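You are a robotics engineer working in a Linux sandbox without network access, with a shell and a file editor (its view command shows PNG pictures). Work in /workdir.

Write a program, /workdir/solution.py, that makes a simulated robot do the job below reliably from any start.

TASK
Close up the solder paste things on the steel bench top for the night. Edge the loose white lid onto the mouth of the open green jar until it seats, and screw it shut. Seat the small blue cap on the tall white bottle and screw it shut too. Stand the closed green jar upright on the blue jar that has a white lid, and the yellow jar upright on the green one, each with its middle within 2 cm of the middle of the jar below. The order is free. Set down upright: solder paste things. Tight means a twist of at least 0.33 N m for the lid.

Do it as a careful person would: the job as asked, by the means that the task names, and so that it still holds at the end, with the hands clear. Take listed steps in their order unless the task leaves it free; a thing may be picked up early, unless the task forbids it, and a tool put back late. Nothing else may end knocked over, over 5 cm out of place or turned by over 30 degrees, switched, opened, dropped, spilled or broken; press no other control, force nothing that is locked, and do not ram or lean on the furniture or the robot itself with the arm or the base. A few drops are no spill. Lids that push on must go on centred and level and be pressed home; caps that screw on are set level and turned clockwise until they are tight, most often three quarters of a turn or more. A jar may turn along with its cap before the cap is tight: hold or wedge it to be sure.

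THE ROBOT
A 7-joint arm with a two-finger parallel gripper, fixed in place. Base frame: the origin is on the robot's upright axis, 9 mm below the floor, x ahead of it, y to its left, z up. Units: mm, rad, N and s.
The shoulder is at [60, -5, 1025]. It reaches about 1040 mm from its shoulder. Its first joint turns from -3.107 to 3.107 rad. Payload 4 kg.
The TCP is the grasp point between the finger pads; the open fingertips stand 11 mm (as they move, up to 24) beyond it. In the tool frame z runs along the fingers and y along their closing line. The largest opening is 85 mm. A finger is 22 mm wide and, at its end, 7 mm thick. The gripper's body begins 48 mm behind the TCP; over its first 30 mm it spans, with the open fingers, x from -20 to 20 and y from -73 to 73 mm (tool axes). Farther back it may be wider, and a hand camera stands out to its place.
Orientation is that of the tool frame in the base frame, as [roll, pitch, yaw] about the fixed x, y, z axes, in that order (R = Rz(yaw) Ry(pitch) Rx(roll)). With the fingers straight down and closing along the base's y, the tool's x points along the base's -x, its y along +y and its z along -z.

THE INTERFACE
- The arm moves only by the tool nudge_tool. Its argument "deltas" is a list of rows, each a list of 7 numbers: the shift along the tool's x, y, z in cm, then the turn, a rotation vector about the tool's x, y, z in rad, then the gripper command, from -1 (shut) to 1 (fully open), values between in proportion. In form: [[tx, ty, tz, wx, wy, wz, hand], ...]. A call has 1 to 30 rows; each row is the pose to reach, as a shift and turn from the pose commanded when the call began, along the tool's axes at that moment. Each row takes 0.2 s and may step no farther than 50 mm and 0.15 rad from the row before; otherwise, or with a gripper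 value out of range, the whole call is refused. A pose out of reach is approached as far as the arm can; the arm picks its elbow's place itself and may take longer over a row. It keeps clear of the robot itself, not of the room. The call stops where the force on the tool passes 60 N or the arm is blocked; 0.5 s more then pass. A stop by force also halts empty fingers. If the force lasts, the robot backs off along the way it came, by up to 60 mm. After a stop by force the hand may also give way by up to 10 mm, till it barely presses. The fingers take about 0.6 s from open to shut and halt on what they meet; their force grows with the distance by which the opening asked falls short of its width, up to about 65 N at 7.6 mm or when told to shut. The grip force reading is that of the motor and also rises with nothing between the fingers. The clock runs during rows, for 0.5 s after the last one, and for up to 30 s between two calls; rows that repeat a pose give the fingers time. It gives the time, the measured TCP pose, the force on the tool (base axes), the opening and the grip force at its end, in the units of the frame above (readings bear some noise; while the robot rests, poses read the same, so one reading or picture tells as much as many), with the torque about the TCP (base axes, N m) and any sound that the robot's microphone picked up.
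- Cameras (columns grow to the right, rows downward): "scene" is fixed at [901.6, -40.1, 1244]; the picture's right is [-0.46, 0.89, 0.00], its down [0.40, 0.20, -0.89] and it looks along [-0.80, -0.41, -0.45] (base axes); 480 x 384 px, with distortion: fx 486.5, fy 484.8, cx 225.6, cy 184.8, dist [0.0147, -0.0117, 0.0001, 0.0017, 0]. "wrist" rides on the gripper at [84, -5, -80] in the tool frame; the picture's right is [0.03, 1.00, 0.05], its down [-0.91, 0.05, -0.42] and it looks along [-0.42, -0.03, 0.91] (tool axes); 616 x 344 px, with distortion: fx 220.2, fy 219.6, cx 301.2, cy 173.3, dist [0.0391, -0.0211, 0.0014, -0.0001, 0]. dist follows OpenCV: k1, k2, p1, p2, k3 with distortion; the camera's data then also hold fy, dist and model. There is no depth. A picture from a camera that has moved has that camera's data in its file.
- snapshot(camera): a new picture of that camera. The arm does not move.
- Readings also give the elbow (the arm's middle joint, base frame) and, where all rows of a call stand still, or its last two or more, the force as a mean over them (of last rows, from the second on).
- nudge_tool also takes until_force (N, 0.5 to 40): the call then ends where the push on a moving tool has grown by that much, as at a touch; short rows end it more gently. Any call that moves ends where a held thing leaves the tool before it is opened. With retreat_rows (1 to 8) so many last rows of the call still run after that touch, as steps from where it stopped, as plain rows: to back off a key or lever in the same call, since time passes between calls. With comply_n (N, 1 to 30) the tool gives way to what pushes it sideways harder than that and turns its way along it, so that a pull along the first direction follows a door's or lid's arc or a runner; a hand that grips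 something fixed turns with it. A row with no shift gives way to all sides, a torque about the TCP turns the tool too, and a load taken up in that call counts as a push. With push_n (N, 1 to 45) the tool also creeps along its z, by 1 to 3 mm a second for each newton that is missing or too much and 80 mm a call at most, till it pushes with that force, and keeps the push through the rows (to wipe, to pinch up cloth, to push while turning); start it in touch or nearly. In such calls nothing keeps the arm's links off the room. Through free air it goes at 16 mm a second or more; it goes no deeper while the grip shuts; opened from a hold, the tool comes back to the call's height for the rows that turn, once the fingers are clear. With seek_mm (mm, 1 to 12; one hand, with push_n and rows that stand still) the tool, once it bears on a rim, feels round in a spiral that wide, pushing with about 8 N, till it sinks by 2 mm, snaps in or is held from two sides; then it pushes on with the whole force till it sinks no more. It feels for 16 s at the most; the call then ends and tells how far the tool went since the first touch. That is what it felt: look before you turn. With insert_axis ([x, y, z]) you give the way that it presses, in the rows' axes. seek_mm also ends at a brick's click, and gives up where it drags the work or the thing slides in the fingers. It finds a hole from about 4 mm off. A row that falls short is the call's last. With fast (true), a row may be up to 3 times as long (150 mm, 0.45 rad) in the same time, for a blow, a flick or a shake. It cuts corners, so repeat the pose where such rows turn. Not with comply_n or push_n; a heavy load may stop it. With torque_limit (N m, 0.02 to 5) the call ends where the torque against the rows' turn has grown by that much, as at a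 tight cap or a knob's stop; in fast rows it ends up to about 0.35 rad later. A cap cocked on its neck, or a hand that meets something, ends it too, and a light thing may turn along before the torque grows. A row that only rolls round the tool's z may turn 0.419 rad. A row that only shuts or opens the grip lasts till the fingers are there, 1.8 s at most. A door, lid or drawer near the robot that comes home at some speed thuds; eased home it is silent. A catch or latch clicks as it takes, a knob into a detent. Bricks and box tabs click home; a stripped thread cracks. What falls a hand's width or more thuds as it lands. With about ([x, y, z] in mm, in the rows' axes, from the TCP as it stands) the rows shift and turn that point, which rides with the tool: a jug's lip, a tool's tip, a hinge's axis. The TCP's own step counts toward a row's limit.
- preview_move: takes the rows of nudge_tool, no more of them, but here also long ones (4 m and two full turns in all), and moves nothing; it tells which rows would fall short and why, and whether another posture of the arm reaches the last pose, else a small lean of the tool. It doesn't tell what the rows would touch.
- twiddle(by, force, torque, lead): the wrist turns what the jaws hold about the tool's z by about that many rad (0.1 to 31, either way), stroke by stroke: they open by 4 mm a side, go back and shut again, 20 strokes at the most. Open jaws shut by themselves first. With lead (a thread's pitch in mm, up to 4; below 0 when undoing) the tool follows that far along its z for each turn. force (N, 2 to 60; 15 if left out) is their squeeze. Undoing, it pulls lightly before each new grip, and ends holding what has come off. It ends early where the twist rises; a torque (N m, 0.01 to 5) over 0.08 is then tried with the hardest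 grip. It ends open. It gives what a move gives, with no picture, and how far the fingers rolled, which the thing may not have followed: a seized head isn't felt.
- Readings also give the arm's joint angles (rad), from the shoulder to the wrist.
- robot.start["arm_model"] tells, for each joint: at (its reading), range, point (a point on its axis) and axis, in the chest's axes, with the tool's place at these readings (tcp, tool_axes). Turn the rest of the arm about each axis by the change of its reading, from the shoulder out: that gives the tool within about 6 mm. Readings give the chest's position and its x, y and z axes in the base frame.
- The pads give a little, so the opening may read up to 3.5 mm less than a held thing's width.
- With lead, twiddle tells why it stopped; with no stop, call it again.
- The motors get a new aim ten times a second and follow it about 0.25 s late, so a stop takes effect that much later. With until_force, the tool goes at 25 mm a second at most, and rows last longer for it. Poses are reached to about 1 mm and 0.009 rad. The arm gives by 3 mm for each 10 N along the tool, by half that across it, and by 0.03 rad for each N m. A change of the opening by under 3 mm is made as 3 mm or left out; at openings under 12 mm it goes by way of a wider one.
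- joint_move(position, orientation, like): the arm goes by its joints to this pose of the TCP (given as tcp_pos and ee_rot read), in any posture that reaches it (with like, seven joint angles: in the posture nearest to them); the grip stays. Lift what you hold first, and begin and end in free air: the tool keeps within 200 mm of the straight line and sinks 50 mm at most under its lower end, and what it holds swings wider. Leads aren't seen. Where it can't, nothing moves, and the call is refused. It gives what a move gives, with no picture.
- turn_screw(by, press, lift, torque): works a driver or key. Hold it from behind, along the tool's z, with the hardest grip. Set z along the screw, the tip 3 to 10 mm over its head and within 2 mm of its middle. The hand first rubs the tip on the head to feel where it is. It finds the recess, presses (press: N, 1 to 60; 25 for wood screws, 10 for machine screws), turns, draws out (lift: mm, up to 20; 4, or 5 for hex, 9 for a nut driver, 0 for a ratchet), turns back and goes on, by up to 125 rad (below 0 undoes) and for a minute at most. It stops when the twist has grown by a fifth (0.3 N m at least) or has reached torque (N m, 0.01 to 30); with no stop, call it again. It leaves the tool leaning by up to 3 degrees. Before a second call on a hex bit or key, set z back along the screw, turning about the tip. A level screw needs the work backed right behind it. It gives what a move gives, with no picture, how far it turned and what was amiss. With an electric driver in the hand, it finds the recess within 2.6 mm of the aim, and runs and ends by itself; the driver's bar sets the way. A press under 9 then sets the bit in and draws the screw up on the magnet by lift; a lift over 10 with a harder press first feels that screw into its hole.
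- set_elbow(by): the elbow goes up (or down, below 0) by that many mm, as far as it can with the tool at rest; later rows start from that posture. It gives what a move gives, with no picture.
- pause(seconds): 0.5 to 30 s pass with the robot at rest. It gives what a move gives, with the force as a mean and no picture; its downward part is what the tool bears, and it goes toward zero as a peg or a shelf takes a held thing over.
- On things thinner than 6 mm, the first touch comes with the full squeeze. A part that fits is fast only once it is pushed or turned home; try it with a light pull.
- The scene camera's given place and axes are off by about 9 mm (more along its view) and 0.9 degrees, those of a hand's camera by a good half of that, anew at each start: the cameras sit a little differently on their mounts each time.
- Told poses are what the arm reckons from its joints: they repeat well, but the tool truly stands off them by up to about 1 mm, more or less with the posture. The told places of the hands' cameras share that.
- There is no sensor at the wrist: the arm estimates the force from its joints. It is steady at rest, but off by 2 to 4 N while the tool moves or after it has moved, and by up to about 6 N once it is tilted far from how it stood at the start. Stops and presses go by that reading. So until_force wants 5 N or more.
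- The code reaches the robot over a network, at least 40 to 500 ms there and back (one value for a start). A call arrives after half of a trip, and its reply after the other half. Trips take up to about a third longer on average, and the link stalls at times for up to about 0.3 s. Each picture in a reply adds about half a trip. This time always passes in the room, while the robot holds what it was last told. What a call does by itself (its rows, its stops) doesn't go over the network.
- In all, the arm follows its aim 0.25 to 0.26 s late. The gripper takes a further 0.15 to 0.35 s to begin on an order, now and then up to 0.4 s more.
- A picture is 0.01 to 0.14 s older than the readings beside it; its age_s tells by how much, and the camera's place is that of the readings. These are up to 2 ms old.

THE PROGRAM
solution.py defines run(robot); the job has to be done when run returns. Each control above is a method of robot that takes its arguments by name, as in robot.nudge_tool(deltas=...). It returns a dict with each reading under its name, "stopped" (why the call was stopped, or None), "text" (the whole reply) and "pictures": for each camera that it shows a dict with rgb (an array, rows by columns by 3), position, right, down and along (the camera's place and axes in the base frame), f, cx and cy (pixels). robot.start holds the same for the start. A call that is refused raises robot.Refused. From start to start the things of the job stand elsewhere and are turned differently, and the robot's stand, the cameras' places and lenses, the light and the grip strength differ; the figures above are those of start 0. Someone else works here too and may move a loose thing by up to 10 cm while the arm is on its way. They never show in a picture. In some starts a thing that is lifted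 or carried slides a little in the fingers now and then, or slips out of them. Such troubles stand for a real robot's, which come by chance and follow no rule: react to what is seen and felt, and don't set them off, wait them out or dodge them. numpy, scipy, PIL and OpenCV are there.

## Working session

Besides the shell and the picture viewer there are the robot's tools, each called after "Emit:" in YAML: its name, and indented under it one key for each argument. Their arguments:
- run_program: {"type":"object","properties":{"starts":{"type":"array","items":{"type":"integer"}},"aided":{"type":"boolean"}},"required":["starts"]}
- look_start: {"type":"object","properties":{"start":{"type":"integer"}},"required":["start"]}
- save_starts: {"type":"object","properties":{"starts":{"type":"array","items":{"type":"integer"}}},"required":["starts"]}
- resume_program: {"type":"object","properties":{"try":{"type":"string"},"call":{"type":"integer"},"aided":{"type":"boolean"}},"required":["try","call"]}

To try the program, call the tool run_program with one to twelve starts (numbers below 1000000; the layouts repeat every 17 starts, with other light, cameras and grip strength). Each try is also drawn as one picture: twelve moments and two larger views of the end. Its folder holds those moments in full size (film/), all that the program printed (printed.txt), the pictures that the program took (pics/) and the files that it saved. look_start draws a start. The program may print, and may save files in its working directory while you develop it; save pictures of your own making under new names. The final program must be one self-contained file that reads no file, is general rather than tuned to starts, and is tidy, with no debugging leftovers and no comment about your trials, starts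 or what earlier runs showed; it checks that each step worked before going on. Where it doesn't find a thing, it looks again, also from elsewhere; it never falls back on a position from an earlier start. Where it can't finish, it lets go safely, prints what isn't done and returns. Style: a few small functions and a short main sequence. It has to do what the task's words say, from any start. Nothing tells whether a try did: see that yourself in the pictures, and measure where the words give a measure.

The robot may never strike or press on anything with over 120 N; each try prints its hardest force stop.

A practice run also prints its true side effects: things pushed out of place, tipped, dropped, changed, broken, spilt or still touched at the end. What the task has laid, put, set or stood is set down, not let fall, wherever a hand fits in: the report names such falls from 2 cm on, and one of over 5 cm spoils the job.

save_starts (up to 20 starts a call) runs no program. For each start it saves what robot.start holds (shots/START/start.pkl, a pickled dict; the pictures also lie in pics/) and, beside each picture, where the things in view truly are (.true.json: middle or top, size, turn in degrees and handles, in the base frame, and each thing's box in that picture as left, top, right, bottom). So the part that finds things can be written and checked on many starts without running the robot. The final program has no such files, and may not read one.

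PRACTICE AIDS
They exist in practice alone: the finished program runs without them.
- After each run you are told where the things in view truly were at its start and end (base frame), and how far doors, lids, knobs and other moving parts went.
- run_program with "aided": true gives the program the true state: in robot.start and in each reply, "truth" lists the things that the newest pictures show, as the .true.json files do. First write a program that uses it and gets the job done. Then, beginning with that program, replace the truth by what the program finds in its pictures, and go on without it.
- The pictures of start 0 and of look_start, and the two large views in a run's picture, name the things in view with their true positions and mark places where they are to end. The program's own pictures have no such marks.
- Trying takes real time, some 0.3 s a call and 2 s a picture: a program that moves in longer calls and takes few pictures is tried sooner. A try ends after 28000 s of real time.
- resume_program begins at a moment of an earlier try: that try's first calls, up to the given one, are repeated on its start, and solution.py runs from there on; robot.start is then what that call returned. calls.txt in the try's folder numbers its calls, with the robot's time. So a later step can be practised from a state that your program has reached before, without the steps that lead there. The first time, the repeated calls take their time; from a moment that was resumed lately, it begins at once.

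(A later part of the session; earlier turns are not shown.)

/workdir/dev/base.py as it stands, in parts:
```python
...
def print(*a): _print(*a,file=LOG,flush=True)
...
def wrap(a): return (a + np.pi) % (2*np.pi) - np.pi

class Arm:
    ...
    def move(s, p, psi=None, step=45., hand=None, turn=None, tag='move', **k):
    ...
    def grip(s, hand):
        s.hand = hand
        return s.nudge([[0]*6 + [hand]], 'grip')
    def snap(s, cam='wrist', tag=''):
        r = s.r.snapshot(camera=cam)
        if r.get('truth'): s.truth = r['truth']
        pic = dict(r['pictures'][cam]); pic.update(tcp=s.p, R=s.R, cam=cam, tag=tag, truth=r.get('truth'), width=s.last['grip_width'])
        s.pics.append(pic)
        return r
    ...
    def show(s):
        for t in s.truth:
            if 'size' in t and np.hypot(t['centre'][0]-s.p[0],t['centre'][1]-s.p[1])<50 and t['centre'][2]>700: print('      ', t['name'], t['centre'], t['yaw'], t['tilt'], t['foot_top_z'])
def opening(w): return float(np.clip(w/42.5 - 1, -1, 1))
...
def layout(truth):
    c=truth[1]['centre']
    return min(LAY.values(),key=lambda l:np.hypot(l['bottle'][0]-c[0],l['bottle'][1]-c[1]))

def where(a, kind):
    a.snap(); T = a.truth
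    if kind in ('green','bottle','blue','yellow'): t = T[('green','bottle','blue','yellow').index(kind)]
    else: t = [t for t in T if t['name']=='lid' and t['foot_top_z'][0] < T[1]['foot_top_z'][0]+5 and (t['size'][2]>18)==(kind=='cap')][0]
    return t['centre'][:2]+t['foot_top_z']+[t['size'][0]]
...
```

View /workdir/runs/013_start1/film.png

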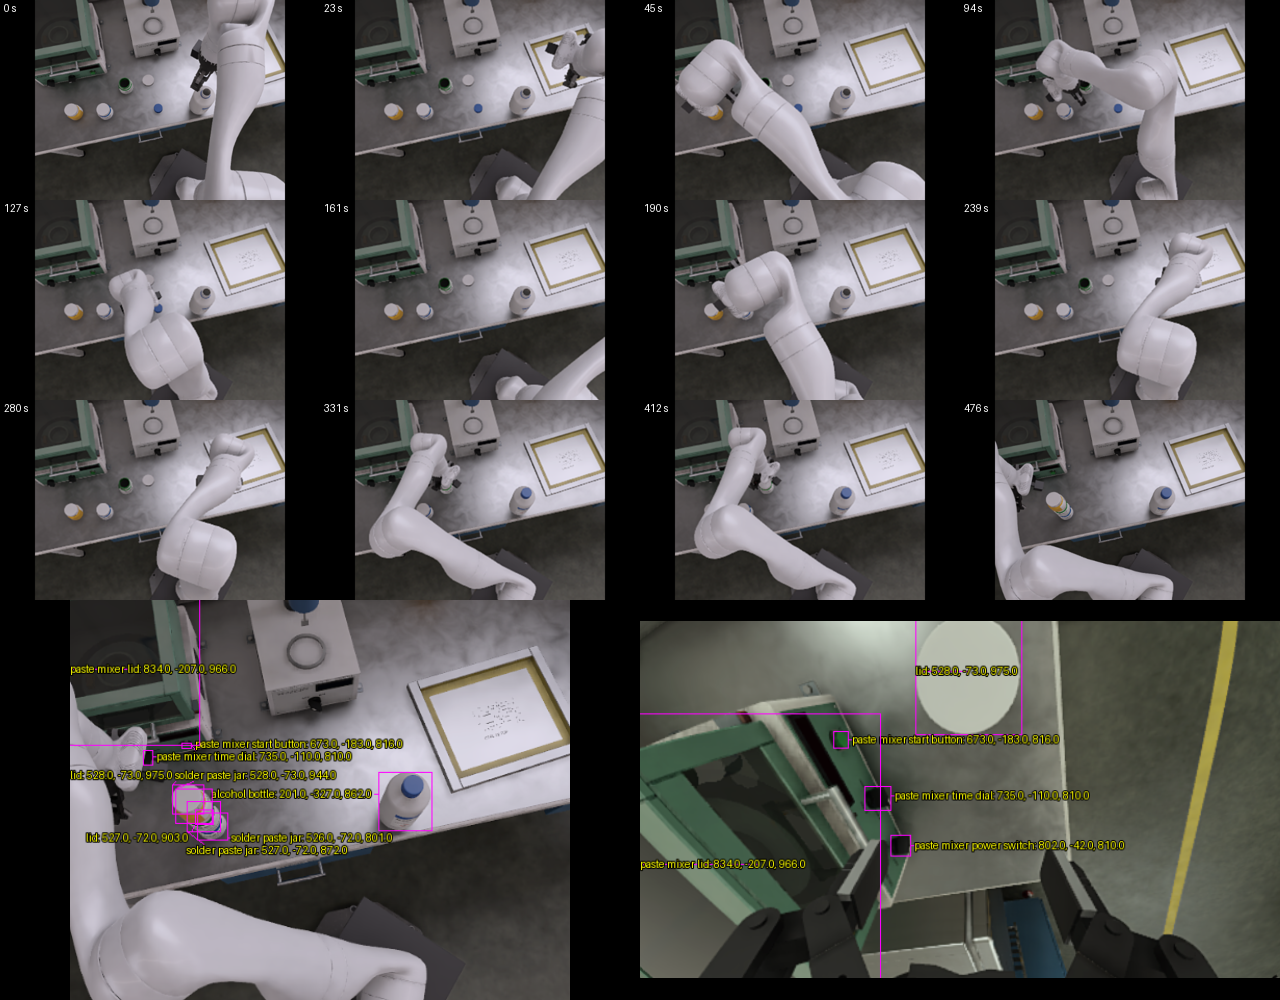

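```bash
cd /workdir && grep -v "travel>move\| pic \|search yellow" runs/013_start1/log.txt | sed 's/take_stock>//; s/close>//; s/force on the tool changed by as much as was asked/TOUCH/' | cut -c1-170 | head -120; tail -1 runs/013_start1/log.txt
```

```text
t11 sweep>swing 0 -89.7 -376.0 1178.8 | 1.56 -0.456 -0.004 F -0.4 1.2 -2.2 Tz -0.15 w 85.3 g 0.0 q7 1.55 
   search blue jar 0.82 [532.5  -80.   756.36] err [ 6.5  -8.   -7.02]
   search open jar 0.93 [ 522.5  -230.    756.36] err [  2.5  -13.   -10.36]
   search bottle 0.79 [ 195.   -340.    756.36] err [ -7.   -12.   -11.64]
   search cap 0.91 [ 345.   -225.    756.36] 
   search lid 0.73 [ 455.   -312.5   756.36] 
   pinpoint [532.5  -80.   827.98] [-7.6 -2.4  0. ] err [ -1.1  -10.4   -7.02]
   pinpoint [532.5  -80.   827.98] [-4.  -1.2  0. ] err [ 2.5  -9.2  -7.02]
   pinpoint [532.5  -80.   827.98] [-14.4   7.2   0. ] err [-7.9  -0.8  -7.02]
   pinpoint [532.5  -80.   827.98] [-4.4 16.4  0. ] err [ 2.1   8.4  -7.02]
t107 grip 1 532.9 -80.0 878.4 | -1.75 -0.001 0.002 F -0.3 -0.3 -2.9 Tz -0.1 w 0.0 g 64.1 q7 -1.62 
t107 move 1 524.5 -73.0 878.5 | -1.75 0.002 0.002 F -0.1 -0.4 -3.5 Tz -0.02 w 0.0 g 64.1 q7 -1.62 
t109 move 2 524.6 -73.0 861.7 | -1.75 0.000 0.002 F -0.9 -0.5 -0.4 Tz 0.09 w 0.0 g 78.0 q7 -1.62 stopped in row 1: the force on the tool changed by as much a
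t110 move 1 524.8 -72.0 878.1 | -1.75 -0.006 -0.005 F 0.4 -1.2 -2.3 Tz -0.11 w 0.0 g 63.7 q7 -1.63 
t111 grip 1 525.0 -72.1 878.1 | -1.75 -0.006 -0.005 F 0.0 -1.0 -2.3 Tz -0.11 w 85.3 g 0.1 q7 -1.63 
   mount [ 11.14  -2.64 -13.64] [-3.46 -1.27 -1.87] [0.21 0.29 0.22 1.59 0.56 1.75 0.34 0.2  0.33]
   search blue jar 0.84 [527.5  -72.5  765.23] err [ 1.5 -0.5  2.7]
   search open jar 0.93 [ 522.5  -217.5   765.23] err [ 2.5  -0.5  -0.68]
   search bottle 0.78 [ 202.5  -327.5   765.23] err [ 0.5   0.5  -0.52]
   search cap 0.92 [ 345.   -215.    765.23] err [ 1.   0.  -0.7]
   search lid 0.74 [ 457.5  -300.    765.23] err [ 1.5   0.   -1.47]
   pinpoint [ 345.  -215.   786.3] [-0.8 -1.2  0. ] err [ 0.2 -1.2 -0.7]
t130 pick>grip 1 389.1 -140.5 833.4 | -1.75 0.002 0.002 F -1.7 -0.1 -0.5 Tz 0.02 w 58.5 g 0.2 q7 -1.52 
t134 pick>settle>move 1 344.3 -216.0 828.4 | -2.75 0.004 0.000 F -0.8 -0.5 -1.0 Tz -0.01 w 58.5 g 0.0 q7 -2.25 
   pinpoint [ 344.2 -216.2  786.3] [0.4 0.4 0. ] err [ 0.6 -0.8 -0.7]
t136 pick>move 2 344.1 -215.7 790.7 | -2.75 -0.004 -0.007 F 0.4 -0.1 -2.1 Tz -0.07 w 58.5 g 0.0 q7 -2.17 
t137 pick>settle>move 1 344.2 -216.5 790.9 | -2.75 0.004 0.000 F -0.5 0.4 -2.2 Tz -0.07 w 58.5 g 0.0 q7 -2.17 
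t139 pick>grip 1 343.7 -216.7 791.0 | -2.75 -0.002 0.005 F -0.7 -0.4 -2.6 Tz -0.12 w 37.7 g 85.9 q7 -2.16 
t140 pick>move 2 344.8 -215.4 829.1 | -2.75 0.006 0.002 F 0.6 0.0 -3.7 Tz -0.18 w 37.7 g 85.9 q7 -2.25 
   pinpoint [ 202.5  -327.5   958.48] [-1.6 -1.2  0. ] err [-1.1  -0.7  -0.52]
t158 seat>locate>sweep>swing 0 -89.8 -375.3 1178.0 | 1.57 -0.452 -0.004 F -1.0 1.8 -2.9 Tz -0.26 w 37.7 g 85.9 q7 1.55 
   search bottle 0.84 [ 202.5  -327.5   765.23] err [ 0.5   0.5  -0.52]
   pinpoint [ 202.5  -327.5   958.48] [ 0.  -0.8  0. ] err [ 0.5  -0.3  -0.52]
t223 seat>settle>move 1 203.4 -328.9 996.6 | -1.25 -0.002 0.001 F -0.5 -0.8 -2.0 Tz -0.08 w 37.7 g 85.8 q7 -1.01 
t224 seat>settle>move 1 201.8 -328.5 995.6 | -1.25 -0.002 0.001 F 1.0 0.0 -2.5 Tz -0.09 w 37.7 g 85.8 q7 -1.00 
t224 seat>settle>move 1 203.0 -327.8 996.3 | -1.25 0.007 0.000 F 0.5 -0.5 -2.6 Tz -0.13 w 37.7 g 85.8 q7 -1.01 
t225 seat>settle>move 1 202.0 -328.5 996.7 | -1.25 -0.004 -0.007 F 0.0 -0.2 -2.5 Tz -0.1 w 37.7 g 86.0 q7 -1.02 
t227 seat>move 2 202.3 -328.0 968.8 | -1.25 -0.002 0.002 F -0.5 -0.1 -1.6 Tz -0.08 w 37.7 g 85.0 q7 -0.96 stopped in row 2: the force on the tool changed by as much a
t230 screw>press 8 202.5 -328.5 968.7 | -1.25 0.002 0.003 F -0.3 -0.3 19.7 Tz -0.03 w 37.7 g 85.5 q7 -0.96 
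t232 screw 8 202.3 -328.9 967.7 | -2.74 -0.003 0.002 F -0.4 -1.3 19.4 Tz -0.06 w 37.7 g 86.1 q7 -2.22 
t235 screw>regrip>press 8 202.2 -328.7 967.7 | -2.75 -0.000 -0.005 F -1.2 -2.3 7.8 Tz -0.11 w 37.7 g 85.6 q7 -2.23 
t236 screw>regrip>grip 1 202.2 -328.7 967.7 | -2.74 0.001 -0.003 F -1.6 -1.0 -1.7 Tz -0.09 w 52.0 g 0.1 q7 -2.23 
t239 screw>regrip>settle>move 11 202.4 -326.6 963.5 | -1.25 -0.013 0.002 F -0.9 -0.4 -3.1 Tz -0.21 w 52.0 g 0.1 q7 -0.96 
t240 screw>regrip>settle>move 1 201.6 -328.3 967.8 | -1.25 0.002 0.000 F -1.1 -0.2 -2.7 Tz -0.18 w 52.0 g 0.1 q7 -0.96 
t240 screw>regrip>settle>move 1 202.3 -329.2 967.9 | -1.25 0.002 0.000 F -1.3 -0.1 -2.2 Tz -0.19 w 52.0 g 0.1 q7 -0.96 
t241 screw>regrip>settle>move 1 202.3 -329.2 967.9 | -1.25 0.002 0.000 F -1.2 -0.2 -2.2 Tz -0.19 w 52.0 g 0.1 q7 -0.96 
t243 screw>regrip>grip 1 202.9 -328.5 967.9 | -1.26 0.002 -0.001 F -2.2 1.0 0.7 Tz -0.16 w 37.7 g 86.6 q7 -0.97 
t245 screw>press 8 203.1 -329.0 967.9 | -1.26 0.004 -0.002 F -1.1 0.0 18.3 Tz -0.17 w 37.7 g 85.7 q7 -0.97 
t248 screw 8 202.5 -329.8 967.2 | -2.75 0.004 0.002 F 0.3 -3.1 19.6 Tz -0.06 w 37.7 g 86.5 q7 -2.24 
t250 screw>regrip>press 8 202.4 -329.0 967.1 | -2.76 0.003 0.000 F 0.8 -1.5 7.9 Tz -0.11 w 37.7 g 86.2 q7 -2.24 
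t252 screw>regrip>grip 1 202.3 -328.9 967.1 | -2.76 0.003 0.000 F 0.2 -0.7 -1.5 Tz -0.1 w 52.5 g 0.0 q7 -2.24 
t254 screw>regrip>settle>move 11 202.8 -328.2 962.8 | -1.25 -0.013 -0.004 F -0.3 -0.6 -1.9 Tz -0.13 w 52.5 g 0.1 q7 -0.96 
t255 screw>regrip>settle>move 1 202.1 -328.6 967.0 | -1.25 -0.002 0.004 F -0.1 -0.7 -1.3 Tz -0.19 w 52.5 g 0.1 q7 -0.96 
t257 screw>regrip>grip 1 202.2 -328.9 967.2 | -1.25 0.006 0.002 F 0.1 -0.1 -1.4 Tz -0.2 w 38.0 g 86.0 q7 -0.97 
t259 screw>press 8 202.4 -329.4 967.2 | -1.25 0.007 0.002 F -0.1 -0.1 20.4 Tz -0.19 w 38.0 g 85.7 q7 -0.96 
t262 screw 8 202.3 -329.7 966.4 | -2.75 0.006 0.003 F 1.0 -0.1 21.2 Tz 0.15 w 38.0 g 86.1 q7 -2.24 
t264 screw>regrip>press 8 202.1 -329.3 966.4 | -2.75 0.006 0.005 F 0.1 -1.1 7.8 Tz -0.01 w 38.0 g 85.6 q7 -2.24 
t266 screw>regrip>grip 1 202.1 -329.0 966.5 | -2.75 0.004 0.003 F 0.7 -1.1 -1.7 Tz -0.05 w 52.5 g 0.1 q7 -2.24 
t269 screw>regrip>settle>move 11 202.2 -328.6 961.6 | -1.25 0.002 0.000 F 0.2 -0.9 -1.2 Tz -0.12 w 52.5 g 0.1 q7 -0.96 
t269 screw>regrip>settle>move 1 202.3 -329.0 966.8 | -1.25 0.002 0.000 F -0.2 -1.5 -1.4 Tz -0.1 w 52.5 g 0.0 q7 -0.97 
t271 screw>regrip>grip 1 202.2 -329.3 966.8 | -1.25 0.002 -0.002 F -0.3 -1.5 -1.4 Tz -0.07 w 37.7 g 85.6 q7 -0.97 
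t273 screw>tighten>press 8 202.6 -329.8 966.8 | -1.25 0.002 0.000 F -0.7 -0.3 25.5 Tz 0.11 w 37.2 g 85.0 q7 -0.96 
t274 screw>tighten 1 202.9 -329.9 966.8 | -1.31 0.002 0.001 F -1.3 -0.1 23.8 Tz 0.07 w 37.2 g 84.8 q7 -1.01 
t275 screw>tighten 1 202.4 -330.1 966.7 | -1.36 0.002 0.002 F -0.1 -1.8 23.3 Tz 0.15 w 37.2 g 85.4 q7 -1.06 
t277 screw>tighten>press 8 202.3 -330.1 966.6 | -1.35 0.008 0.002 F -1.3 -0.4 36.2 Tz 0.08 w 37.7 g 86.0 q7 -1.06 
t278 screw>tighten 1 202.3 -330.1 966.6 | -1.40 0.007 0.002 F -2.8 -0.7 34.9 Tz 0.2 w 37.7 g 85.6 q7 -1.10 
t280 screw>tighten>press 8 202.2 -330.0 966.4 | -1.40 0.011 0.002 F -0.9 -1.7 46.4 Tz 0.02 w 37.7 g 85.8 q7 -1.10 
t281 screw>tighten 1 202.2 -330.0 966.4 | -1.45 0.013 0.002 F 0.4 -1.5 42.1 Tz 0.28 w 37.7 g 85.5 q7 -1.14 
t282 screw>tighten 1 202.2 -330.0 966.3 | -1.51 0.013 0.004 F 0.7 0.4 51.1 Tz 0.27 w 37.7 g 85.5 q7 -1.19 
t282 screw>tighten 1 202.2 -330.1 966.1 | -1.57 0.013 0.004 F 1.3 1.4 52.8 Tz 0.24 w 37.7 g 85.8 q7 -1.25 
t283 screw>tighten 1 202.1 -330.5 966.1 | -1.63 0.013 0.004 F 0.5 2.9 55.1 Tz 0.21 w 37.7 g 86.2 q7 -1.30 
t284 screw>tighten 1 201.7 -331.0 966.0 | -1.68 0.011 0.003 F -0.3 1.5 54.6 Tz 0.23 w 37.7 g 85.8 q7 -1.35 
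t285 screw>tighten 1 201.8 -331.3 966.0 | -1.75 0.011 0.004 F -0.5 0.1 53.4 Tz 0.19 w 37.2 g 85.1 q7 -1.40 
t286 screw>tighten 1 201.5 -331.3 965.9 | -1.81 0.011 0.003 F 0.2 -0.4 56.5 Tz 0.27 w 37.2 g 85.4 q7 -1.45 
t286 screw>tighten 1 201.3 -331.5 965.9 | -1.86 0.009 0.003 F 1.2 -1.9 54.8 Tz 0.2 w 37.2 g 85.9 q7 -1.50 
t288 screw>press 8 200.4 -327.8 966.4 | -1.87 0.006 0.004 F -0.4 -0.6 7.9 Tz -0.12 w 37.2 g 84.9 q7 -1.51 
t290 let_go>grip 1 200.5 -327.4 966.4 | -1.87 0.006 0.004 F -0.3 -1.4 -2.3 Tz -0.08 w 57.2 g 0.1 q7 -1.51 
t291 let_go>move 2 198.8 -327.0 996.8 | -1.86 0.002 0.007 F -0.1 0.6 -2.4 Tz 0.0 w 57.2 g 0.1 q7 -1.56 
t292 let_go>grip 1 198.8 -327.1 996.6 | -1.86 -0.001 0.007 F -0.4 0.8 -2.1 Tz -0.01 w 85.3 g 0.1 q7 -1.56 
## The cap is on, with a twist of 0.34 N m.
   pinpoint [ 457.5  -300.    779.53] [-0.4 -1.6  0. ] err [ 1.1  -1.6  -1.47]
t301 pick>grip 1 400.7 -234.1 826.8 | -0.29 -0.002 -0.003 F -0.3 -0.4 -2.3 Tz 0.0 w 74.1 g 0.2 q7 0.02 
t307 pick>settle>move 1 456.7 -301.8 819.4 | -2.38 -0.004 0.003 F -0.2 -0.3 -0.7 Tz -0.05 w 74.1 g 0.1 q7 -1.72 
t308 pick>settle>move 1 456.6 -301.7 819.4 | -2.37 0.001 -0.005 F 0.7 -0.7 -1.4 Tz -0.03 w 74.1 g 0.0 q7 -1.72 
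t309 pick>settle>move 1 457.0 -301.5 819.4 | -2.38 -0.004 0.004 F -0.1 -0.5 -1.2 Tz -0.04 w 74.1 g 0.0 q7 -1.72 
   pinpoint [ 457.1  -301.6   779.53] [-0.4  0.4  0. ] err [ 0.7  -1.2  -1.47]
t311 pick>move 2 457.5 -301.8 788.2 | -2.37 0.004 0.003 F 0.1 -0.3 -2.4 Tz 0.01 w 74.1 g 0.0 q7 -1.68 
t313 pick>grip 1 457.7 -301.8 788.6 | -2.37 0.004 0.005 F 0.1 -0.2 -2.3 Tz 0.01 w 53.3 g 87.5 q7 -1.68 
t314 pick>move 2 457.5 -301.0 819.6 | -2.38 0.002 -0.004 F -0.9 -0.3 -2.8 Tz 0.09 w 53.3 g 87.5 q7 -1.74 
   pinpoint [ 522.5  -217.5   834.32] [-2.   0.4  0. ] err [ 0.5  -0.1  -0.68]
t326 seat>move 2 520.4 -217.3 849.0 | -1.25 0.004 0.004 F -0.2 -0.5 -1.2 Tz 0.03 w 53.3 g 87.6 q7 -0.82 stopped in row 2: the force on the tool changed by as much a
t328 screw>press 8 520.3 -217.2 848.9 | -1.25 0.008 0.001 F 0.8 -1.1 18.6 Tz -0.02 w 53.3 g 87.5 q7 -0.82 
t331 screw 8 522.1 -218.9 848.1 | -2.75 0.007 0.005 F 2.1 -2.7 18.9 Tz -0.01 w 53.3 g 87.6 q7 -2.11 
t333 screw>regrip>press 8 522.1 -218.9 848.2 | -2.75 0.006 0.003 F -2.1 -0.6 8.9 Tz -0.04 w 53.3 g 87.6 q7 -2.11 
t335 screw>regrip>grip 1 522.1 -219.0 848.2 | -2.75 0.008 0.004 F -1.5 -0.6 -2.0 Tz -0.04 w 67.6 g 0.1 q7 -2.11 
t338 screw>regrip>settle>move 11 520.8 -216.8 842.0 | -1.26 -0.005 0.010 F -1.3 0.4 -1.4 Tz -0.01 w 67.6 g 0.0 q7 -0.84 
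t338 screw>regrip>settle>move 1 521.7 -219.6 848.1 | -1.26 -0.002 -0.005 F -0.8 -0.4 -0.3 Tz -0.05 w 67.6 g 0.0 q7 -0.85 
t339 screw>regrip>settle>move 1 522.3 -217.9 848.4 | -1.26 -0.002 -0.005 F -1.1 0.3 -0.9 Tz -0.06 w 67.6 g 0.1 q7 -0.85 
t340 screw>regrip>settle>move 1 522.2 -219.4 848.0 | -1.25 -0.002 0.007 F -1.7 -0.5 0.0 Tz -0.07 w 67.6 g 0.1 q7 -0.84 
t342 screw>regrip>grip 1 521.9 -219.6 848.7 | -1.25 -0.004 0.007 F -1.8 0.2 2.2 Tz -0.03 w 52.8 g 87.3 q7 -0.84 
t344 screw>press 8 521.9 -219.6 848.7 | -1.25 -0.004 0.007 F -2.6 -0.2 19.8 Tz -0.01 w 52.8 g 86.9 q7 -0.84 
t347 screw 8 521.7 -219.4 847.7 | -2.75 -0.006 0.005 F 0.5 0.4 19.1 Tz -0.06 w 52.8 g 87.3 q7 -2.12 
t349 screw>regrip>press 8 521.7 -219.4 847.7 | -2.75 -0.006 0.007 F 0.3 -1.7 7.9 Tz -0.06 w 52.8 g 87.4 q7 -2.12 
t351 screw>regrip>grip 1 521.6 -219.4 847.7 | -2.75 -0.006 0.007 F 1.0 -1.2 -2.0 Tz -0.06 w 67.1 g 0.0 q7 -2.12 
t354 screw>regrip>settle>move 11 520.7 -218.7 842.7 | -1.25 -0.009 -0.002 F 0.0 1.2 -2.4 Tz -0.06 w 67.1 g 0.1 q7 -0.86 
t354 screw>regrip>settle>move 1 521.5 -218.3 846.9 | -1.26 0.004 -0.002 F -0.2 -0.3 -0.7 Tz -0.11 w 67.1 g 0.0 q7 -0.86 
t355 screw>regrip>settle>move 1 521.2 -220.1 848.5 | -1.25 -0.004 0.005 F 0.4 0.1 -1.6 Tz -0.13 w 67.1 g 0.1 q7 -0.86 
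t356 screw>regrip>settle>move 1 522.5 -219.3 847.5 | -1.25 0.002 -0.002 F -0.5 0.3 -3.6 Tz -0.09 w 67.1 g 0.0 q7 -0.86 
t358 screw>regrip>grip 1 522.5 -219.3 847.7 | -1.26 -0.001 -0.002 F -0.7 0.3 -0.5 Tz -0.12 w 52.8 g 86.5 q7 -0.87 
t360 screw>press 8 522.5 -219.4 847.7 | -1.26 0.001 -0.002 F 0.0 0.3 20.4 Tz -0.12 w 52.8 g 86.5 q7 -0.87 
t363 screw 8 522.0 -219.3 846.9 | -2.75 -0.001 0.000 F 0.5 0.4 21.9 Tz 0.09 w 52.8 g 86.4 q7 -2.14 
t365 screw>regrip>press 8 521.9 -219.1 846.9 | -2.75 0.006 0.000 F 1.5 -1.7 9.2 Tz -0.04 w 52.8 g 86.2 q7 -2.15 
t367 screw>regrip>grip 1 521.8 -219.1 846.9 | -2.76 0.006 -0.002 F 0.0 -0.4 -0.8 Tz -0.07 w 67.6 g 0.0 q7 -2.15 
t369 screw>regrip>settle>move 11 521.1 -218.2 842.9 | -1.25 -0.004 -0.005 F 0.9 -0.3 -2.8 Tz -0.02 w 67.6 g 0.1 q7 -0.87 
t370 screw>regrip>settle>move 1 521.3 -218.7 845.8 | -1.26 0.004 0.000 F 0.1 -1.4 -3.0 Tz -0.05 w 67.6 g 0.0 q7 -0.88 
t371 screw>regrip>settle>move 1 522.8 -218.8 847.0 | -1.25 -0.002 0.007 F -0.6 -0.8 -2.0 Tz -0.12 w 67.6 g 0.0 q7 -0.87 
t372 screw>regrip>settle>move 1 522.1 -219.4 847.1 | -1.26 -0.004 -0.005 F -0.8 0.5 -1.9 Tz -0.2 w 67.6 g 0.1 q7 -0.89 
t374 screw>regrip>grip 1 522.1 -219.4 847.4 | -1.26 0.000 -0.005 F -1.2 0.3 -2.0 Tz -0.18 w 53.3 g 86.8 q7 -0.89 
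t376 screw>tighten>press 8 522.1 -219.4 847.2 | -1.26 -0.000 -0.007 F 0.0 0.6 23.4 Tz -0.21 w 53.3 g 87.5 q7 -0.89 
t376 screw>tighten 1 522.1 -219.3 847.2 | -1.30 0.001 -0.007 F -1.0 -0.7 23.8 Tz 0.05 w 53.3 g 87.8 q7 -0.93 
real 955.8843040466309 cpu 56.583595495
```

```bash
cd /workdir && grep -v "travel>move\| pic \|search yellow" runs/013_start1/log.txt | sed 's/take_stock>//; s/close>//; s/force on the tool changed by as much as was asked/TOUCH/' | cut -c1-150 | tail -n +121 | grep -v settle; cat > dev/e9.py <<'E'
def run(robot):
    a = Arm(robot)
    L = layout(a.truth); t=L['blue']; z0=t[2]
    az=np.arctan2(t[1],t[0]-60); psi=az-.3
    a.move([*t[:2], t[3]+200], psi, hand=opening(80))
    a.move([*t[:2], t[3]+40], psi); t=where(a,'blue')
    a.move([*t[:2], t[3]+7], psi); a.move([*t[:2], t[3]+7], psi)
    def go(rows,**k):
        r=robot.nudge_tool(deltas=[[0,0,0,0,0,d,a.hand] for d in rows],**k); a.last=r; return r
    def probe(lim,tag,**k):
        p=a.psi; r=go([.1,.2,.3],torque_limit=lim,**k); print(tag,lim,bool(r['stopped']),'turn %.2f'%wrap(p-a.psi),'T',r['torque'][2],'F',r['force'],'t',r['time_s']); return r['stopped']
    go([-.4,-.8,-1.2]); print('air back',[go([-.03])['torque'][2] for i in range(5)]); print('air fwd',[go([.03])['torque'][2] for i in range(5)])
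    for lim in (.06,.1,.15,.2): probe(lim,'air')
    a.move([*t[:2], t[3]+7], psi); a.move([*t[:2], t[3]+7], psi)
    a.grip(-1)
    go([0]*8,push_n=45,comply_n=1)
    go([-.2,-.4,-.6,-.8],push_n=45); a.snap(); a.show()
    go([0]*8,push_n=45,comply_n=1)
    print('ramp',*['%.2f:%.2f'%(go([.04])['torque'][2],wrap(psi-a.psi))[::-1] for i in range(25)],a.last['force'])
    print('decay',[go([0])['torque'][2] for i in range(6)]); a.snap(); a.show()
    for lim in (.3,.4,.5,.6,.7,.8):
        go([0]*8,push_n=45,comply_n=1); print('  before',a.last['torque'][2])
        if not probe(lim,'load',push_n=45): break
    go([0]*8,push_n=8,comply_n=1); a.grip(1); a.move(a.p+[0,0,50])
E
cat dev/base.py dev/e9.py > solution.py
```

```text
t377 screw>tighten 1 522.0 -219.2 847.1 | -1.37 0.002 -0.007 F -1.3 0.2 24.7 Tz 0.1 w 53.3 g 87.5 q7 -0.98 
t378 screw>tighten 1 522.0 -219.4 847.1 | -1.42 0.002 -0.007 F -0.4 -0.4 24.4 Tz 0.05 w 53.3 g 87.4 q7 -1.02 
t379 screw>tighten 1 522.0 -219.4 847.1 | -1.49 0.002 -0.007 F 1.0 0.2 23.4 Tz 0.03 w 53.3 g 87.9 q7 -1.08 
t380 screw>tighten 1 522.0 -219.4 847.1 | -1.54 0.002 -0.007 F -1.5 -0.4 26.9 Tz 0.14 w 53.3 g 87.1 q7 -1.13 
t380 screw>tighten 1 522.1 -219.1 847.1 | -1.61 0.002 -0.007 F -0.8 -0.4 25.3 Tz 0.15 w 53.3 g 87.8 q7 -1.18 
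t381 screw>tighten 1 522.0 -219.4 847.1 | -1.67 0.002 -0.007 F 1.3 0.7 25.9 Tz 0.13 w 53.3 g 87.1 q7 -1.23 
t382 screw>tighten 1 522.1 -219.2 847.1 | -1.73 0.004 -0.007 F 0.3 0.4 25.6 Tz 0.13 w 53.3 g 87.4 q7 -1.28 
t383 screw>tighten 1 521.8 -219.1 847.1 | -1.78 0.004 -0.005 F 2.2 -0.5 24.1 Tz 0.06 w 53.3 g 87.6 q7 -1.33 
t384 screw>tighten 1 522.1 -219.0 847.1 | -1.85 0.004 -0.005 F 1.3 -0.4 25.0 Tz 0.13 w 53.3 g 87.8 q7 -1.38 
t384 screw>tighten 1 522.0 -219.1 847.1 | -1.91 0.002 -0.007 F 1.5 -0.8 25.9 Tz 0.15 w 53.3 g 87.8 q7 -1.43 
t385 screw>tighten 1 521.8 -219.4 847.1 | -1.97 0.002 -0.007 F 1.3 -0.6 23.1 Tz 0.16 w 53.3 g 88.0 q7 -1.49 
t386 screw>tighten 1 522.0 -219.5 847.1 | -2.02 0.001 -0.005 F -0.9 -0.6 26.9 Tz 0.15 w 53.3 g 87.8 q7 -1.53 
t386 screw>tighten 1 522.1 -219.5 847.1 | -2.08 0.002 -0.005 F -0.8 -1.1 25.6 Tz 0.14 w 53.3 g 87.3 q7 -1.58 
t387 screw>tighten 1 522.1 -219.6 847.1 | -2.15 0.002 -0.005 F -1.6 -1.2 25.3 Tz 0.19 w 53.3 g 87.3 q7 -1.64 
t389 screw>tighten>press 8 522.1 -219.6 847.1 | -2.15 0.004 -0.005 F -1.9 0.6 35.2 Tz -0.05 w 53.3 g 87.7 q7 -1.64 
t390 screw>tighten 1 522.0 -219.7 847.1 | -2.19 0.004 -0.005 F -1.3 -1.0 34.6 Tz 0.23 w 53.3 g 87.0 q7 -1.68 
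t392 screw>tighten>press 8 521.9 -219.7 847.1 | -2.19 0.004 -0.003 F -0.6 -0.9 44.7 Tz -0.07 w 53.3 g 87.8 q7 -1.68 
t393 screw>tighten 1 521.9 -219.9 847.1 | -2.23 0.004 -0.003 F 0.3 -0.9 43.6 Tz 0.4 w 53.3 g 87.9 q7 -1.71 
t394 screw>tighten 1 522.1 -220.4 846.9 | -2.29 0.004 -0.003 F 0.2 0.3 49.8 Tz 0.31 w 53.3 g 87.7 q7 -1.76 
t395 screw>tighten 1 522.1 -220.6 846.9 | -2.36 0.005 -0.002 F 0.2 0.4 53.9 Tz 0.3 w 53.3 g 87.3 q7 -1.81 
t395 screw>tighten 1 522.1 -220.9 846.9 | -2.41 0.007 -0.002 F -0.8 0.8 54.1 Tz 0.34 w 53.3 g 88.4 q7 -1.86 
t396 screw>tighten 1 522.1 -221.0 847.1 | -2.47 0.009 0.000 F -0.4 0.1 54.1 Tz 0.35 w 53.3 g 87.3 q7 -1.91 
t397 screw>tighten 1 522.3 -221.1 847.1 | -2.53 0.009 0.000 F -1.4 -0.4 56.5 Tz 0.43 w 53.3 g 87.7 q7 -1.96 
t398 screw>tighten 1 522.3 -221.1 847.1 | -2.59 0.009 0.002 F 1.2 -2.2 53.2 Tz 0.48 w 53.3 g 87.7 q7 -2.02 
t400 screw>press 8 519.4 -219.4 847.3 | -2.59 0.009 0.000 F 1.9 -0.9 8.3 Tz 0.06 w 53.3 g 87.0 q7 -2.01 
t402 let_go>grip 1 519.2 -219.3 847.2 | -2.59 0.007 0.000 F 0.8 0.0 -1.3 Tz 0.06 w 73.6 g 0.0 q7 -2.01 
t403 let_go>move 2 518.0 -217.4 876.4 | -2.59 0.011 -0.009 F 0.3 -2.0 -2.0 Tz -0.03 w 73.6 g 0.1 q7 -2.05 
t404 let_go>grip 1 518.0 -217.5 876.4 | -2.59 0.011 -0.007 F 0.3 -1.8 -1.7 Tz -0.03 w 85.3 g 0.0 q7 -2.05 
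## The lid is on, with a twist of 0.49 N m.
   pinpoint [ 519.4 -219.4  837.7] [ 0.4 -0.4  0. ] err [-0.2 -1.8  2.7]
t409 stack>pick>grip 1 558.0 -142.6 884.9 | -1.80 -0.000 -0.002 F -0.8 -0.1 -1.4 Tz -0.14 w 73.3 g 0.1 q7 -1.40 
   pinpoint [ 519.8 -219.8  837.7] [0.4 0.  0. ] err [ 0.2 -1.8  2.7]
t416 stack>pick>move 2 519.9 -219.8 845.6 | -2.75 -0.001 -0.005 F 0.7 1.3 -0.3 Tz -0.08 w 73.3 g 0.0 q7 -2.15 
t418 stack>pick>grip 1 520.0 -219.6 845.7 | -2.75 -0.002 -0.005 F -0.3 0.7 0.0 Tz -0.15 w 52.8 g 86.9 q7 -2.15 
t419 stack>pick>move 2 519.7 -219.6 877.7 | -2.75 0.004 -0.002 F -1.3 -0.4 -8.7 Tz -0.05 w 52.8 g 86.8 q7 -2.18 
   pinpoint [527.5 -72.5 837.7] [-0.8 -0.4  0. ] err [ 0.7 -0.9  2.7]
t437 stack>set_down>move 2 526.6 -73.0 917.8 | -2.75 0.001 0.000 F 0.7 0.3 -4.1 Tz -0.09 w 52.8 g 86.2 q7 -2.24 stopped in row 2: the force on the too
t438 stack>set_down>let_go>grip 1 526.6 -73.0 917.9 | -2.75 0.001 0.000 F 0.2 0.3 0.2 Tz -0.07 w 73.3 g 0.1 q7 -2.24 
t440 stack>set_down>let_go>move 2 526.2 -73.1 951.9 | -2.75 0.001 0.000 F 0.0 -0.6 -2.9 Tz 0.08 w 73.3 g 0.1 q7 -2.28 
t441 stack>set_down>let_go>grip 1 526.2 -73.1 951.9 | -2.75 0.001 0.000 F -0.1 -0.7 -2.9 Tz 0.08 w 85.3 g 0.1 q7 -2.28 
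   pinpoint [526.7  -72.9  910.17] [ 0.  -0.8  0. ] err [-0.3  -1.7   3.17]
## The green jar stands 1 mm off the middle of the blue jar.
   pinpoint [637.5   2.5 837.7] [-0.4  0.   0. ] err [ 0.1 -1.5  2.7]
t450 stack>pick>grip 1 704.2 56.7 885.6 | -2.58 0.002 0.000 F -0.2 -1.3 -2.0 Tz -0.15 w 73.3 g 0.0 q7 -2.28 
   pinpoint [637.1   2.5 837.7] [1.2 0.4 0. ] err [ 1.3 -1.1  2.7]
t454 stack>pick>move 2 636.3 1.4 845.4 | -1.87 -0.002 0.000 F -0.6 -0.3 -1.6 Tz -0.03 w 73.3 g 0.0 q7 -1.51 
t459 stack>pick>grip 1 636.8 2.3 846.7 | -1.88 0.002 0.000 F -0.7 -0.2 -1.0 Tz -0.05 w 53.3 g 86.4 q7 -1.51 
t461 stack>pick>move 2 637.1 2.6 876.5 | -1.87 -0.002 -0.002 F 0.5 1.1 -7.7 Tz 0.06 w 53.3 g 87.2 q7 -1.53 
   pinpoint [526.7  -73.7  910.17] [0.8 0.  0. ] err [ 0.5  -1.7   3.17]
t470 stack>set_down>move 2 527.5 -73.7 990.5 | -2.76 0.002 0.002 F -1.1 -0.9 -7.6 Tz -0.04 w 53.3 g 85.6 q7 -2.31 stopped in row 2: the force on the t
t471 stack>set_down>let_go>grip 1 527.6 -73.7 990.8 | -2.76 0.002 0.003 F -0.9 -0.5 -2.7 Tz -0.05 w 73.6 g 0.1 q7 -2.31 
t472 stack>set_down>let_go>move 2 527.3 -73.7 1025.6 | -2.76 0.002 0.003 F -0.5 0.2 -1.6 Tz -0.13 w 73.6 g 0.1 q7 -2.34 
t473 stack>set_down>let_go>grip 1 527.4 -73.7 1025.3 | -2.76 0.002 0.003 F -0.8 0.1 -1.7 Tz -0.13 w 85.3 g 0.0 q7 -2.34 
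   pinpoint [527.5  -73.7  982.63] [ 0.4 -0.4  0. ] err [-0.1  -1.1   3.63]
## The yellow jar stands 1 mm off the middle of the green jar.
real 955.8843040466309 cpu 56.583595495
```

Emit:
run_program:
  starts: [13,1,2,6]
  aided: true

```text
start 13: the program ran to its end; ended at 77 s after 68 calls; force stops 0; side effects: none; picture: runs/014_start13/film.png
truly, at the start (base frame, mm): solder paste jar middle [292.0, -652.0, 892.0], turned -13.0 degrees; alcohol bottle middle [25.0, -599.0, 961.0], turned 17.0 degrees; solder paste jar middle [381.0, -378.0, 892.0], turned 176.0 degrees; solder paste jar middle [522.0, -385.0, 892.0], turned -11.0 degrees; lid middle [381.0, -378.0, 926.0], turned 176.0 degrees; lid middle [522.0, -385.0, 926.0], turned -11.0 degrees; lid middle [118.0, -372.0, 865.0], turned -15.0 degrees
truly, at the end (base frame, mm): solder paste jar middle [292.0, -652.0, 892.0], turned -13.0 degrees; alcohol bottle middle [25.0, -599.0, 961.0], turned 17.0 degrees; solder paste jar middle [381.0, -380.0, 892.0], turned 140.0 degrees; solder paste jar middle [522.0, -385.0, 892.0], turned -11.0 degrees; lid middle [381.0, -380.0, 926.0], turned 140.0 degrees; lid middle [522.0, -385.0, 926.0], turned -11.0 degrees; paste mixer start button middle [406.0, -577.0, 909.0], slid to -0.0 (shut 0.0, open 4.0); paste mixer time dial middle [511.0, -559.0, 902.0], turned to 0.0 degrees (shut 0.0, open 180.0); lid middle [118.0, -372.0, 865.0], turned -15.0 degrees; lid middle [157.0, -522.0, 861.0], turned 35.0 degrees; paste mixer power switch middle [618.0, -548.0, 902.0], turned to 0.0 degrees (shut 0.0, open 90.0); spatulas drawer middle [180.0, -467.0, 675.0], slid to 0.0 (shut 0.0, open 388.0); paste mixer lid middle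 [527.0, -713.0, 1077.0], turned to -0.0 degrees (shut 0.0, open 85.0); paste spatula middle [152.0, -351.0, 653.0], turned 176.0 degrees; viscometer power switch middle [71.0, -658.0, 902.0], turned to 0.0 degrees (shut 0.0, open 90.0)
truly, parts that move: paste mixer start button slides from 0 (shut) to 4 (open) mm: -0 at the start, -0 to -0 on the way, -0 at the end; paste mixer time dial turns from 0 (shut) to 180 (open) degrees: 0 at the start, 0 to 0 on the way, 0 at the end; paste mixer lid turns from 0 (shut) to 85 (open) degrees: -0 at the start, -0 to -0 on the way, -0 at the end; paste mixer power switch turns from 0 (shut) to 90 (open) degrees: 0 at the start, 0 to 0 on the way, 0 at the end; spatulas drawer slides from 0 (shut) to 388 (open) mm: 0 at the start, 0 to 0 on the way, 0 at the end; viscometer power switch turns from 0 (shut) to 90 (open) degrees: 0 at the start, 0 to 0 on the way, 0 at the end

start 1: the program ran to its end; ended at 70 s after 68 calls; force stops 0; side effects: none; picture: runs/014_start1/film.png
truly, at the start (base frame, mm): solder paste jar middle [520.0, -217.0, 801.0], turned -92.0 degrees; alcohol bottle middle [202.0, -328.0, 862.0], turned -114.0 degrees; solder paste jar middle [526.0, -72.0, 801.0], turned -138.0 degrees; solder paste jar middle [637.0, 4.0, 801.0], turned 63.0 degrees; lid middle [344.0, -215.0, 777.0], turned 93.0 degrees; viscometer spindle middle [554.0, -492.0, 1001.0], turned to 0.0 degrees (shut 0.0, open 360.0); viscometer head middle [586.0, -526.0, 1092.0], slid to 0.0 (shut 0.0, open 53.0); lid middle [456.0, -300.0, 773.0], turned 95.0 degrees
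truly, at the end (base frame, mm): solder paste jar middle [520.0, -217.0, 801.0], turned -92.0 degrees; alcohol bottle middle [202.0, -328.0, 862.0], turned -114.0 degrees; solder paste jar middle [524.0, -72.0, 801.0], turned -175.0 degrees; solder paste jar middle [637.0, 4.0, 801.0], turned 63.0 degrees; lid middle [524.0, -72.0, 831.0], turned -175.0 degrees; lid middle [637.0, 4.0, 831.0], turned 63.0 degrees; paste mixer time dial middle [735.0, -110.0, 810.0], turned to 0.0 degrees (shut 0.0, open 180.0); lid middle [344.0, -215.0, 777.0], turned 93.0 degrees; lid middle [456.0, -300.0, 773.0], turned 95.0 degrees; paste mixer power switch middle [802.0, -42.0, 810.0], turned to 0.0 degrees (shut 0.0, open 90.0); spatulas drawer middle [456.0, -237.0, 608.0], slid to 0.0 (shut 0.0, open 346.0); paste mixer lid middle [834.0, -207.0, 966.0], turned to -0.0 degrees (shut 0.0, open 85.0); viscometer power switch middle [490.0, -430.0, 810.0], turned to 0.0 degrees (shut 0.0, open 90.0); viscometer spindle middle [554.0, -492.0, 1001.0], turned to 0.0 degrees (shut 0.0, open 360.0)
truly, parts that move: viscometer spindle turns from 0 (shut) to 360 (open) degrees: 0 at the start, 0 to 0 on the way, 0 at the end; viscometer head slides from 0 (shut) to 53 (open) mm: 0 at the start, 0 to 0 on the way, 0 at the end; paste mixer start button slides from 0 (shut) to 4 (open) mm: -0 at the start, -0 to -0 on the way, -0 at the end; paste mixer time dial turns from 0 (shut) to 180 (open) degrees: 0 at the start, 0 to 0 on the way, 0 at the end; paste mixer lid turns from 0 (shut) to 85 (open) degrees: -0 at the start, -0 to -0 on the way, -0 at the end; paste mixer power switch turns from 0 (shut) to 90 (open) degrees: 0 at the start, 0 to 0 on the way, 0 at the end; viscometer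 power switch turns from 0 (shut) to 90 (open) degrees: 0 at the start, 0 to 0 on the way, 0 at the end; spatulas drawer slides from 0 (shut) to 346 (open) mm: 0 at the start, 0 to 0 on the way, 0 at the end

start 2: the program ran to its end; ended at 92 s after 68 calls; force stops 0; side effects: none; picture: runs/014_start2/film.png
truly, at the start (base frame, mm): solder paste jar middle [414.0, -301.0, 801.0], turned -125.0 degrees; alcohol bottle middle [428.0, -567.0, 864.0], turned 67.0 degrees; solder paste jar middle [585.0, -63.0, 801.0], turned -158.0 degrees; solder paste jar middle [670.0, 38.0, 801.0], turned 65.0 degrees; lid middle [585.0, -63.0, 832.0], turned -158.0 degrees; lid middle [388.0, -216.0, 777.0], turned 51.0 degrees; lid middle [509.0, -273.0, 773.0], turned 6.0 degrees; lid middle [670.0, 38.0, 832.0], turned 65.0 degrees; paste mixer start button middle [708.0, -183.0, 817.0], slid to -0.0 (shut 0.0, open 4.0); viscometer spindle middle [607.0, -505.0, 1006.0], turned to 0.0 degrees (shut 0.0, open 360.0)
truly, at the end (base frame, mm): solder paste jar middle [414.0, -301.0, 801.0], turned -125.0 degrees; alcohol bottle middle [428.0, -567.0, 864.0], turned 67.0 degrees; solder paste jar middle [586.0, -63.0, 801.0], turned 151.0 degrees; solder paste jar middle [670.0, 38.0, 801.0], turned 65.0 degrees; lid middle [586.0, -63.0, 832.0], turned 151.0 degrees; lid middle [670.0, 38.0, 832.0], turned 65.0 degrees; paste mixer start button middle [708.0, -183.0, 817.0], slid to -0.0 (shut 0.0, open 4.0); paste mixer time dial middle [766.0, -106.0, 811.0], turned to 0.0 degrees (shut 0.0, open 180.0); lid middle [509.0, -273.0, 773.0], turned 6.0 degrees; paste mixer power switch middle [829.0, -32.0, 811.0], turned to 0.0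 degrees (shut 0.0, open 90.0); lid middle [388.0, -216.0, 777.0], turned 51.0 degrees; paste mixer lid middle [872.0, -197.0, 969.0], turned to -0.0 degrees (shut 0.0, open 85.0); spatulas drawer middle [490.0, -253.0, 605.0], slid to 0.0 (shut 0.0, open 352.0); paste spatula middle [397.0, -187.0, 585.0], turned -120.0 degrees; viscometer power switch middle [538.0, -446.0, 811.0], turned to 0.0 degrees (shut 0.0, open 90.0)
truly, parts that move: paste mixer start button slides from 0 (shut) to 4 (open) mm: -0 at the start, -0 to -0 on the way, -0 at the end; viscometer spindle turns from 0 (shut) to 360 (open) degrees: 0 at the start, 0 to 0 on the way, 0 at the end; paste mixer time dial turns from 0 (shut) to 180 (open) degrees: 0 at the start, 0 to 0 on the way, 0 at the end; paste mixer lid turns from 0 (shut) to 85 (open) degrees: -0 at the start, -0 to -0 on the way, -0 at the end; paste mixer power switch turns from 0 (shut) to 90 (open) degrees: 0 at the start, 0 to 0 on the way, 0 at the end; viscometer power switch turns from 0 (shut) to 90 (open) degrees: 0 at the start, 0 to 0 on the way, 0 at the end; spatulas drawer slides from 0 (shut) to 352 (open) mm: 0 at the start, 0 to 0 on the way, 0 at the end

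start 6: the program ran to its end; ended at 91 s after 72 calls; force stops 0; side effects: none; picture: runs/014_start6/film.png
truly, at the start (base frame, mm): solder paste jar middle [371.0, -526.0, 905.0], turned 74.0 degrees; alcohol bottle middle [26.0, -441.0, 975.0], turned 114.0 degrees; solder paste jar middle [429.0, -331.0, 905.0], turned -178.0 degrees; solder paste jar middle [574.0, -332.0, 905.0], turned 8.0 degrees; lid middle [429.0, -331.0, 939.0], turned -178.0 degrees; lid middle [574.0, -332.0, 939.0], turned 8.0 degrees; lid middle [135.0, -326.0, 878.0], turned 38.0 degrees
truly, at the end (base frame, mm): solder paste jar middle [371.0, -526.0, 905.0], turned 74.0 degrees; alcohol bottle middle [26.0, -441.0, 975.0], turned 114.0 degrees; solder paste jar middle [429.0, -325.0, 905.0], turned 125.0 degrees; solder paste jar middle [574.0, -332.0, 905.0], turned 8.0 degrees; lid middle [429.0, -325.0, 939.0], turned 125.0 degrees; lid middle [574.0, -332.0, 939.0], turned 8.0 degrees; paste mixer time dial middle [513.0, -588.0, 916.0], turned to 0.0 degrees (shut 0.0, open 180.0); paste mixer start button middle [406.0, -605.0, 922.0], slid to -0.0 (shut 0.0, open 4.0); lid middle [195.0, -474.0, 874.0], turned -8.0 degrees; lid middle [135.0, -326.0, 878.0], turned 38.0 degrees; paste mixer power switch middle [620.0, -577.0, 916.0], turned to 0.0 degrees (shut 0.0, open 90.0); spatulas drawer middle [178.0, -492.0, 686.0], slid to 0.0 (shut 0.0, open 392.0); paste mixer lid middle [527.0, -744.0, 1092.0], turned to -0.0 degrees (shut 0.0, open 85.0)
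truly, parts that move: paste mixer start button slides from 0 (shut) to 4 (open) mm: -0 at the start, -0 to -0 on the way, -0 at the end; paste mixer time dial turns from 0 (shut) to 180 (open) degrees: 0 at the start, 0 to 0 on the way, 0 at the end; paste mixer power switch turns from 0 (shut) to 90 (open) degrees: 0 at the start, 0 to 0 on the way, 0 at the end; paste mixer lid turns from 0 (shut) to 85 (open) degrees: -0 at the start, -0 to -0 on the way, -0 at the end; spatulas drawer slides from 0 (shut) to 392 (open) mm: 0 at the start, 0 to 0 on the way, 0 at the end
```

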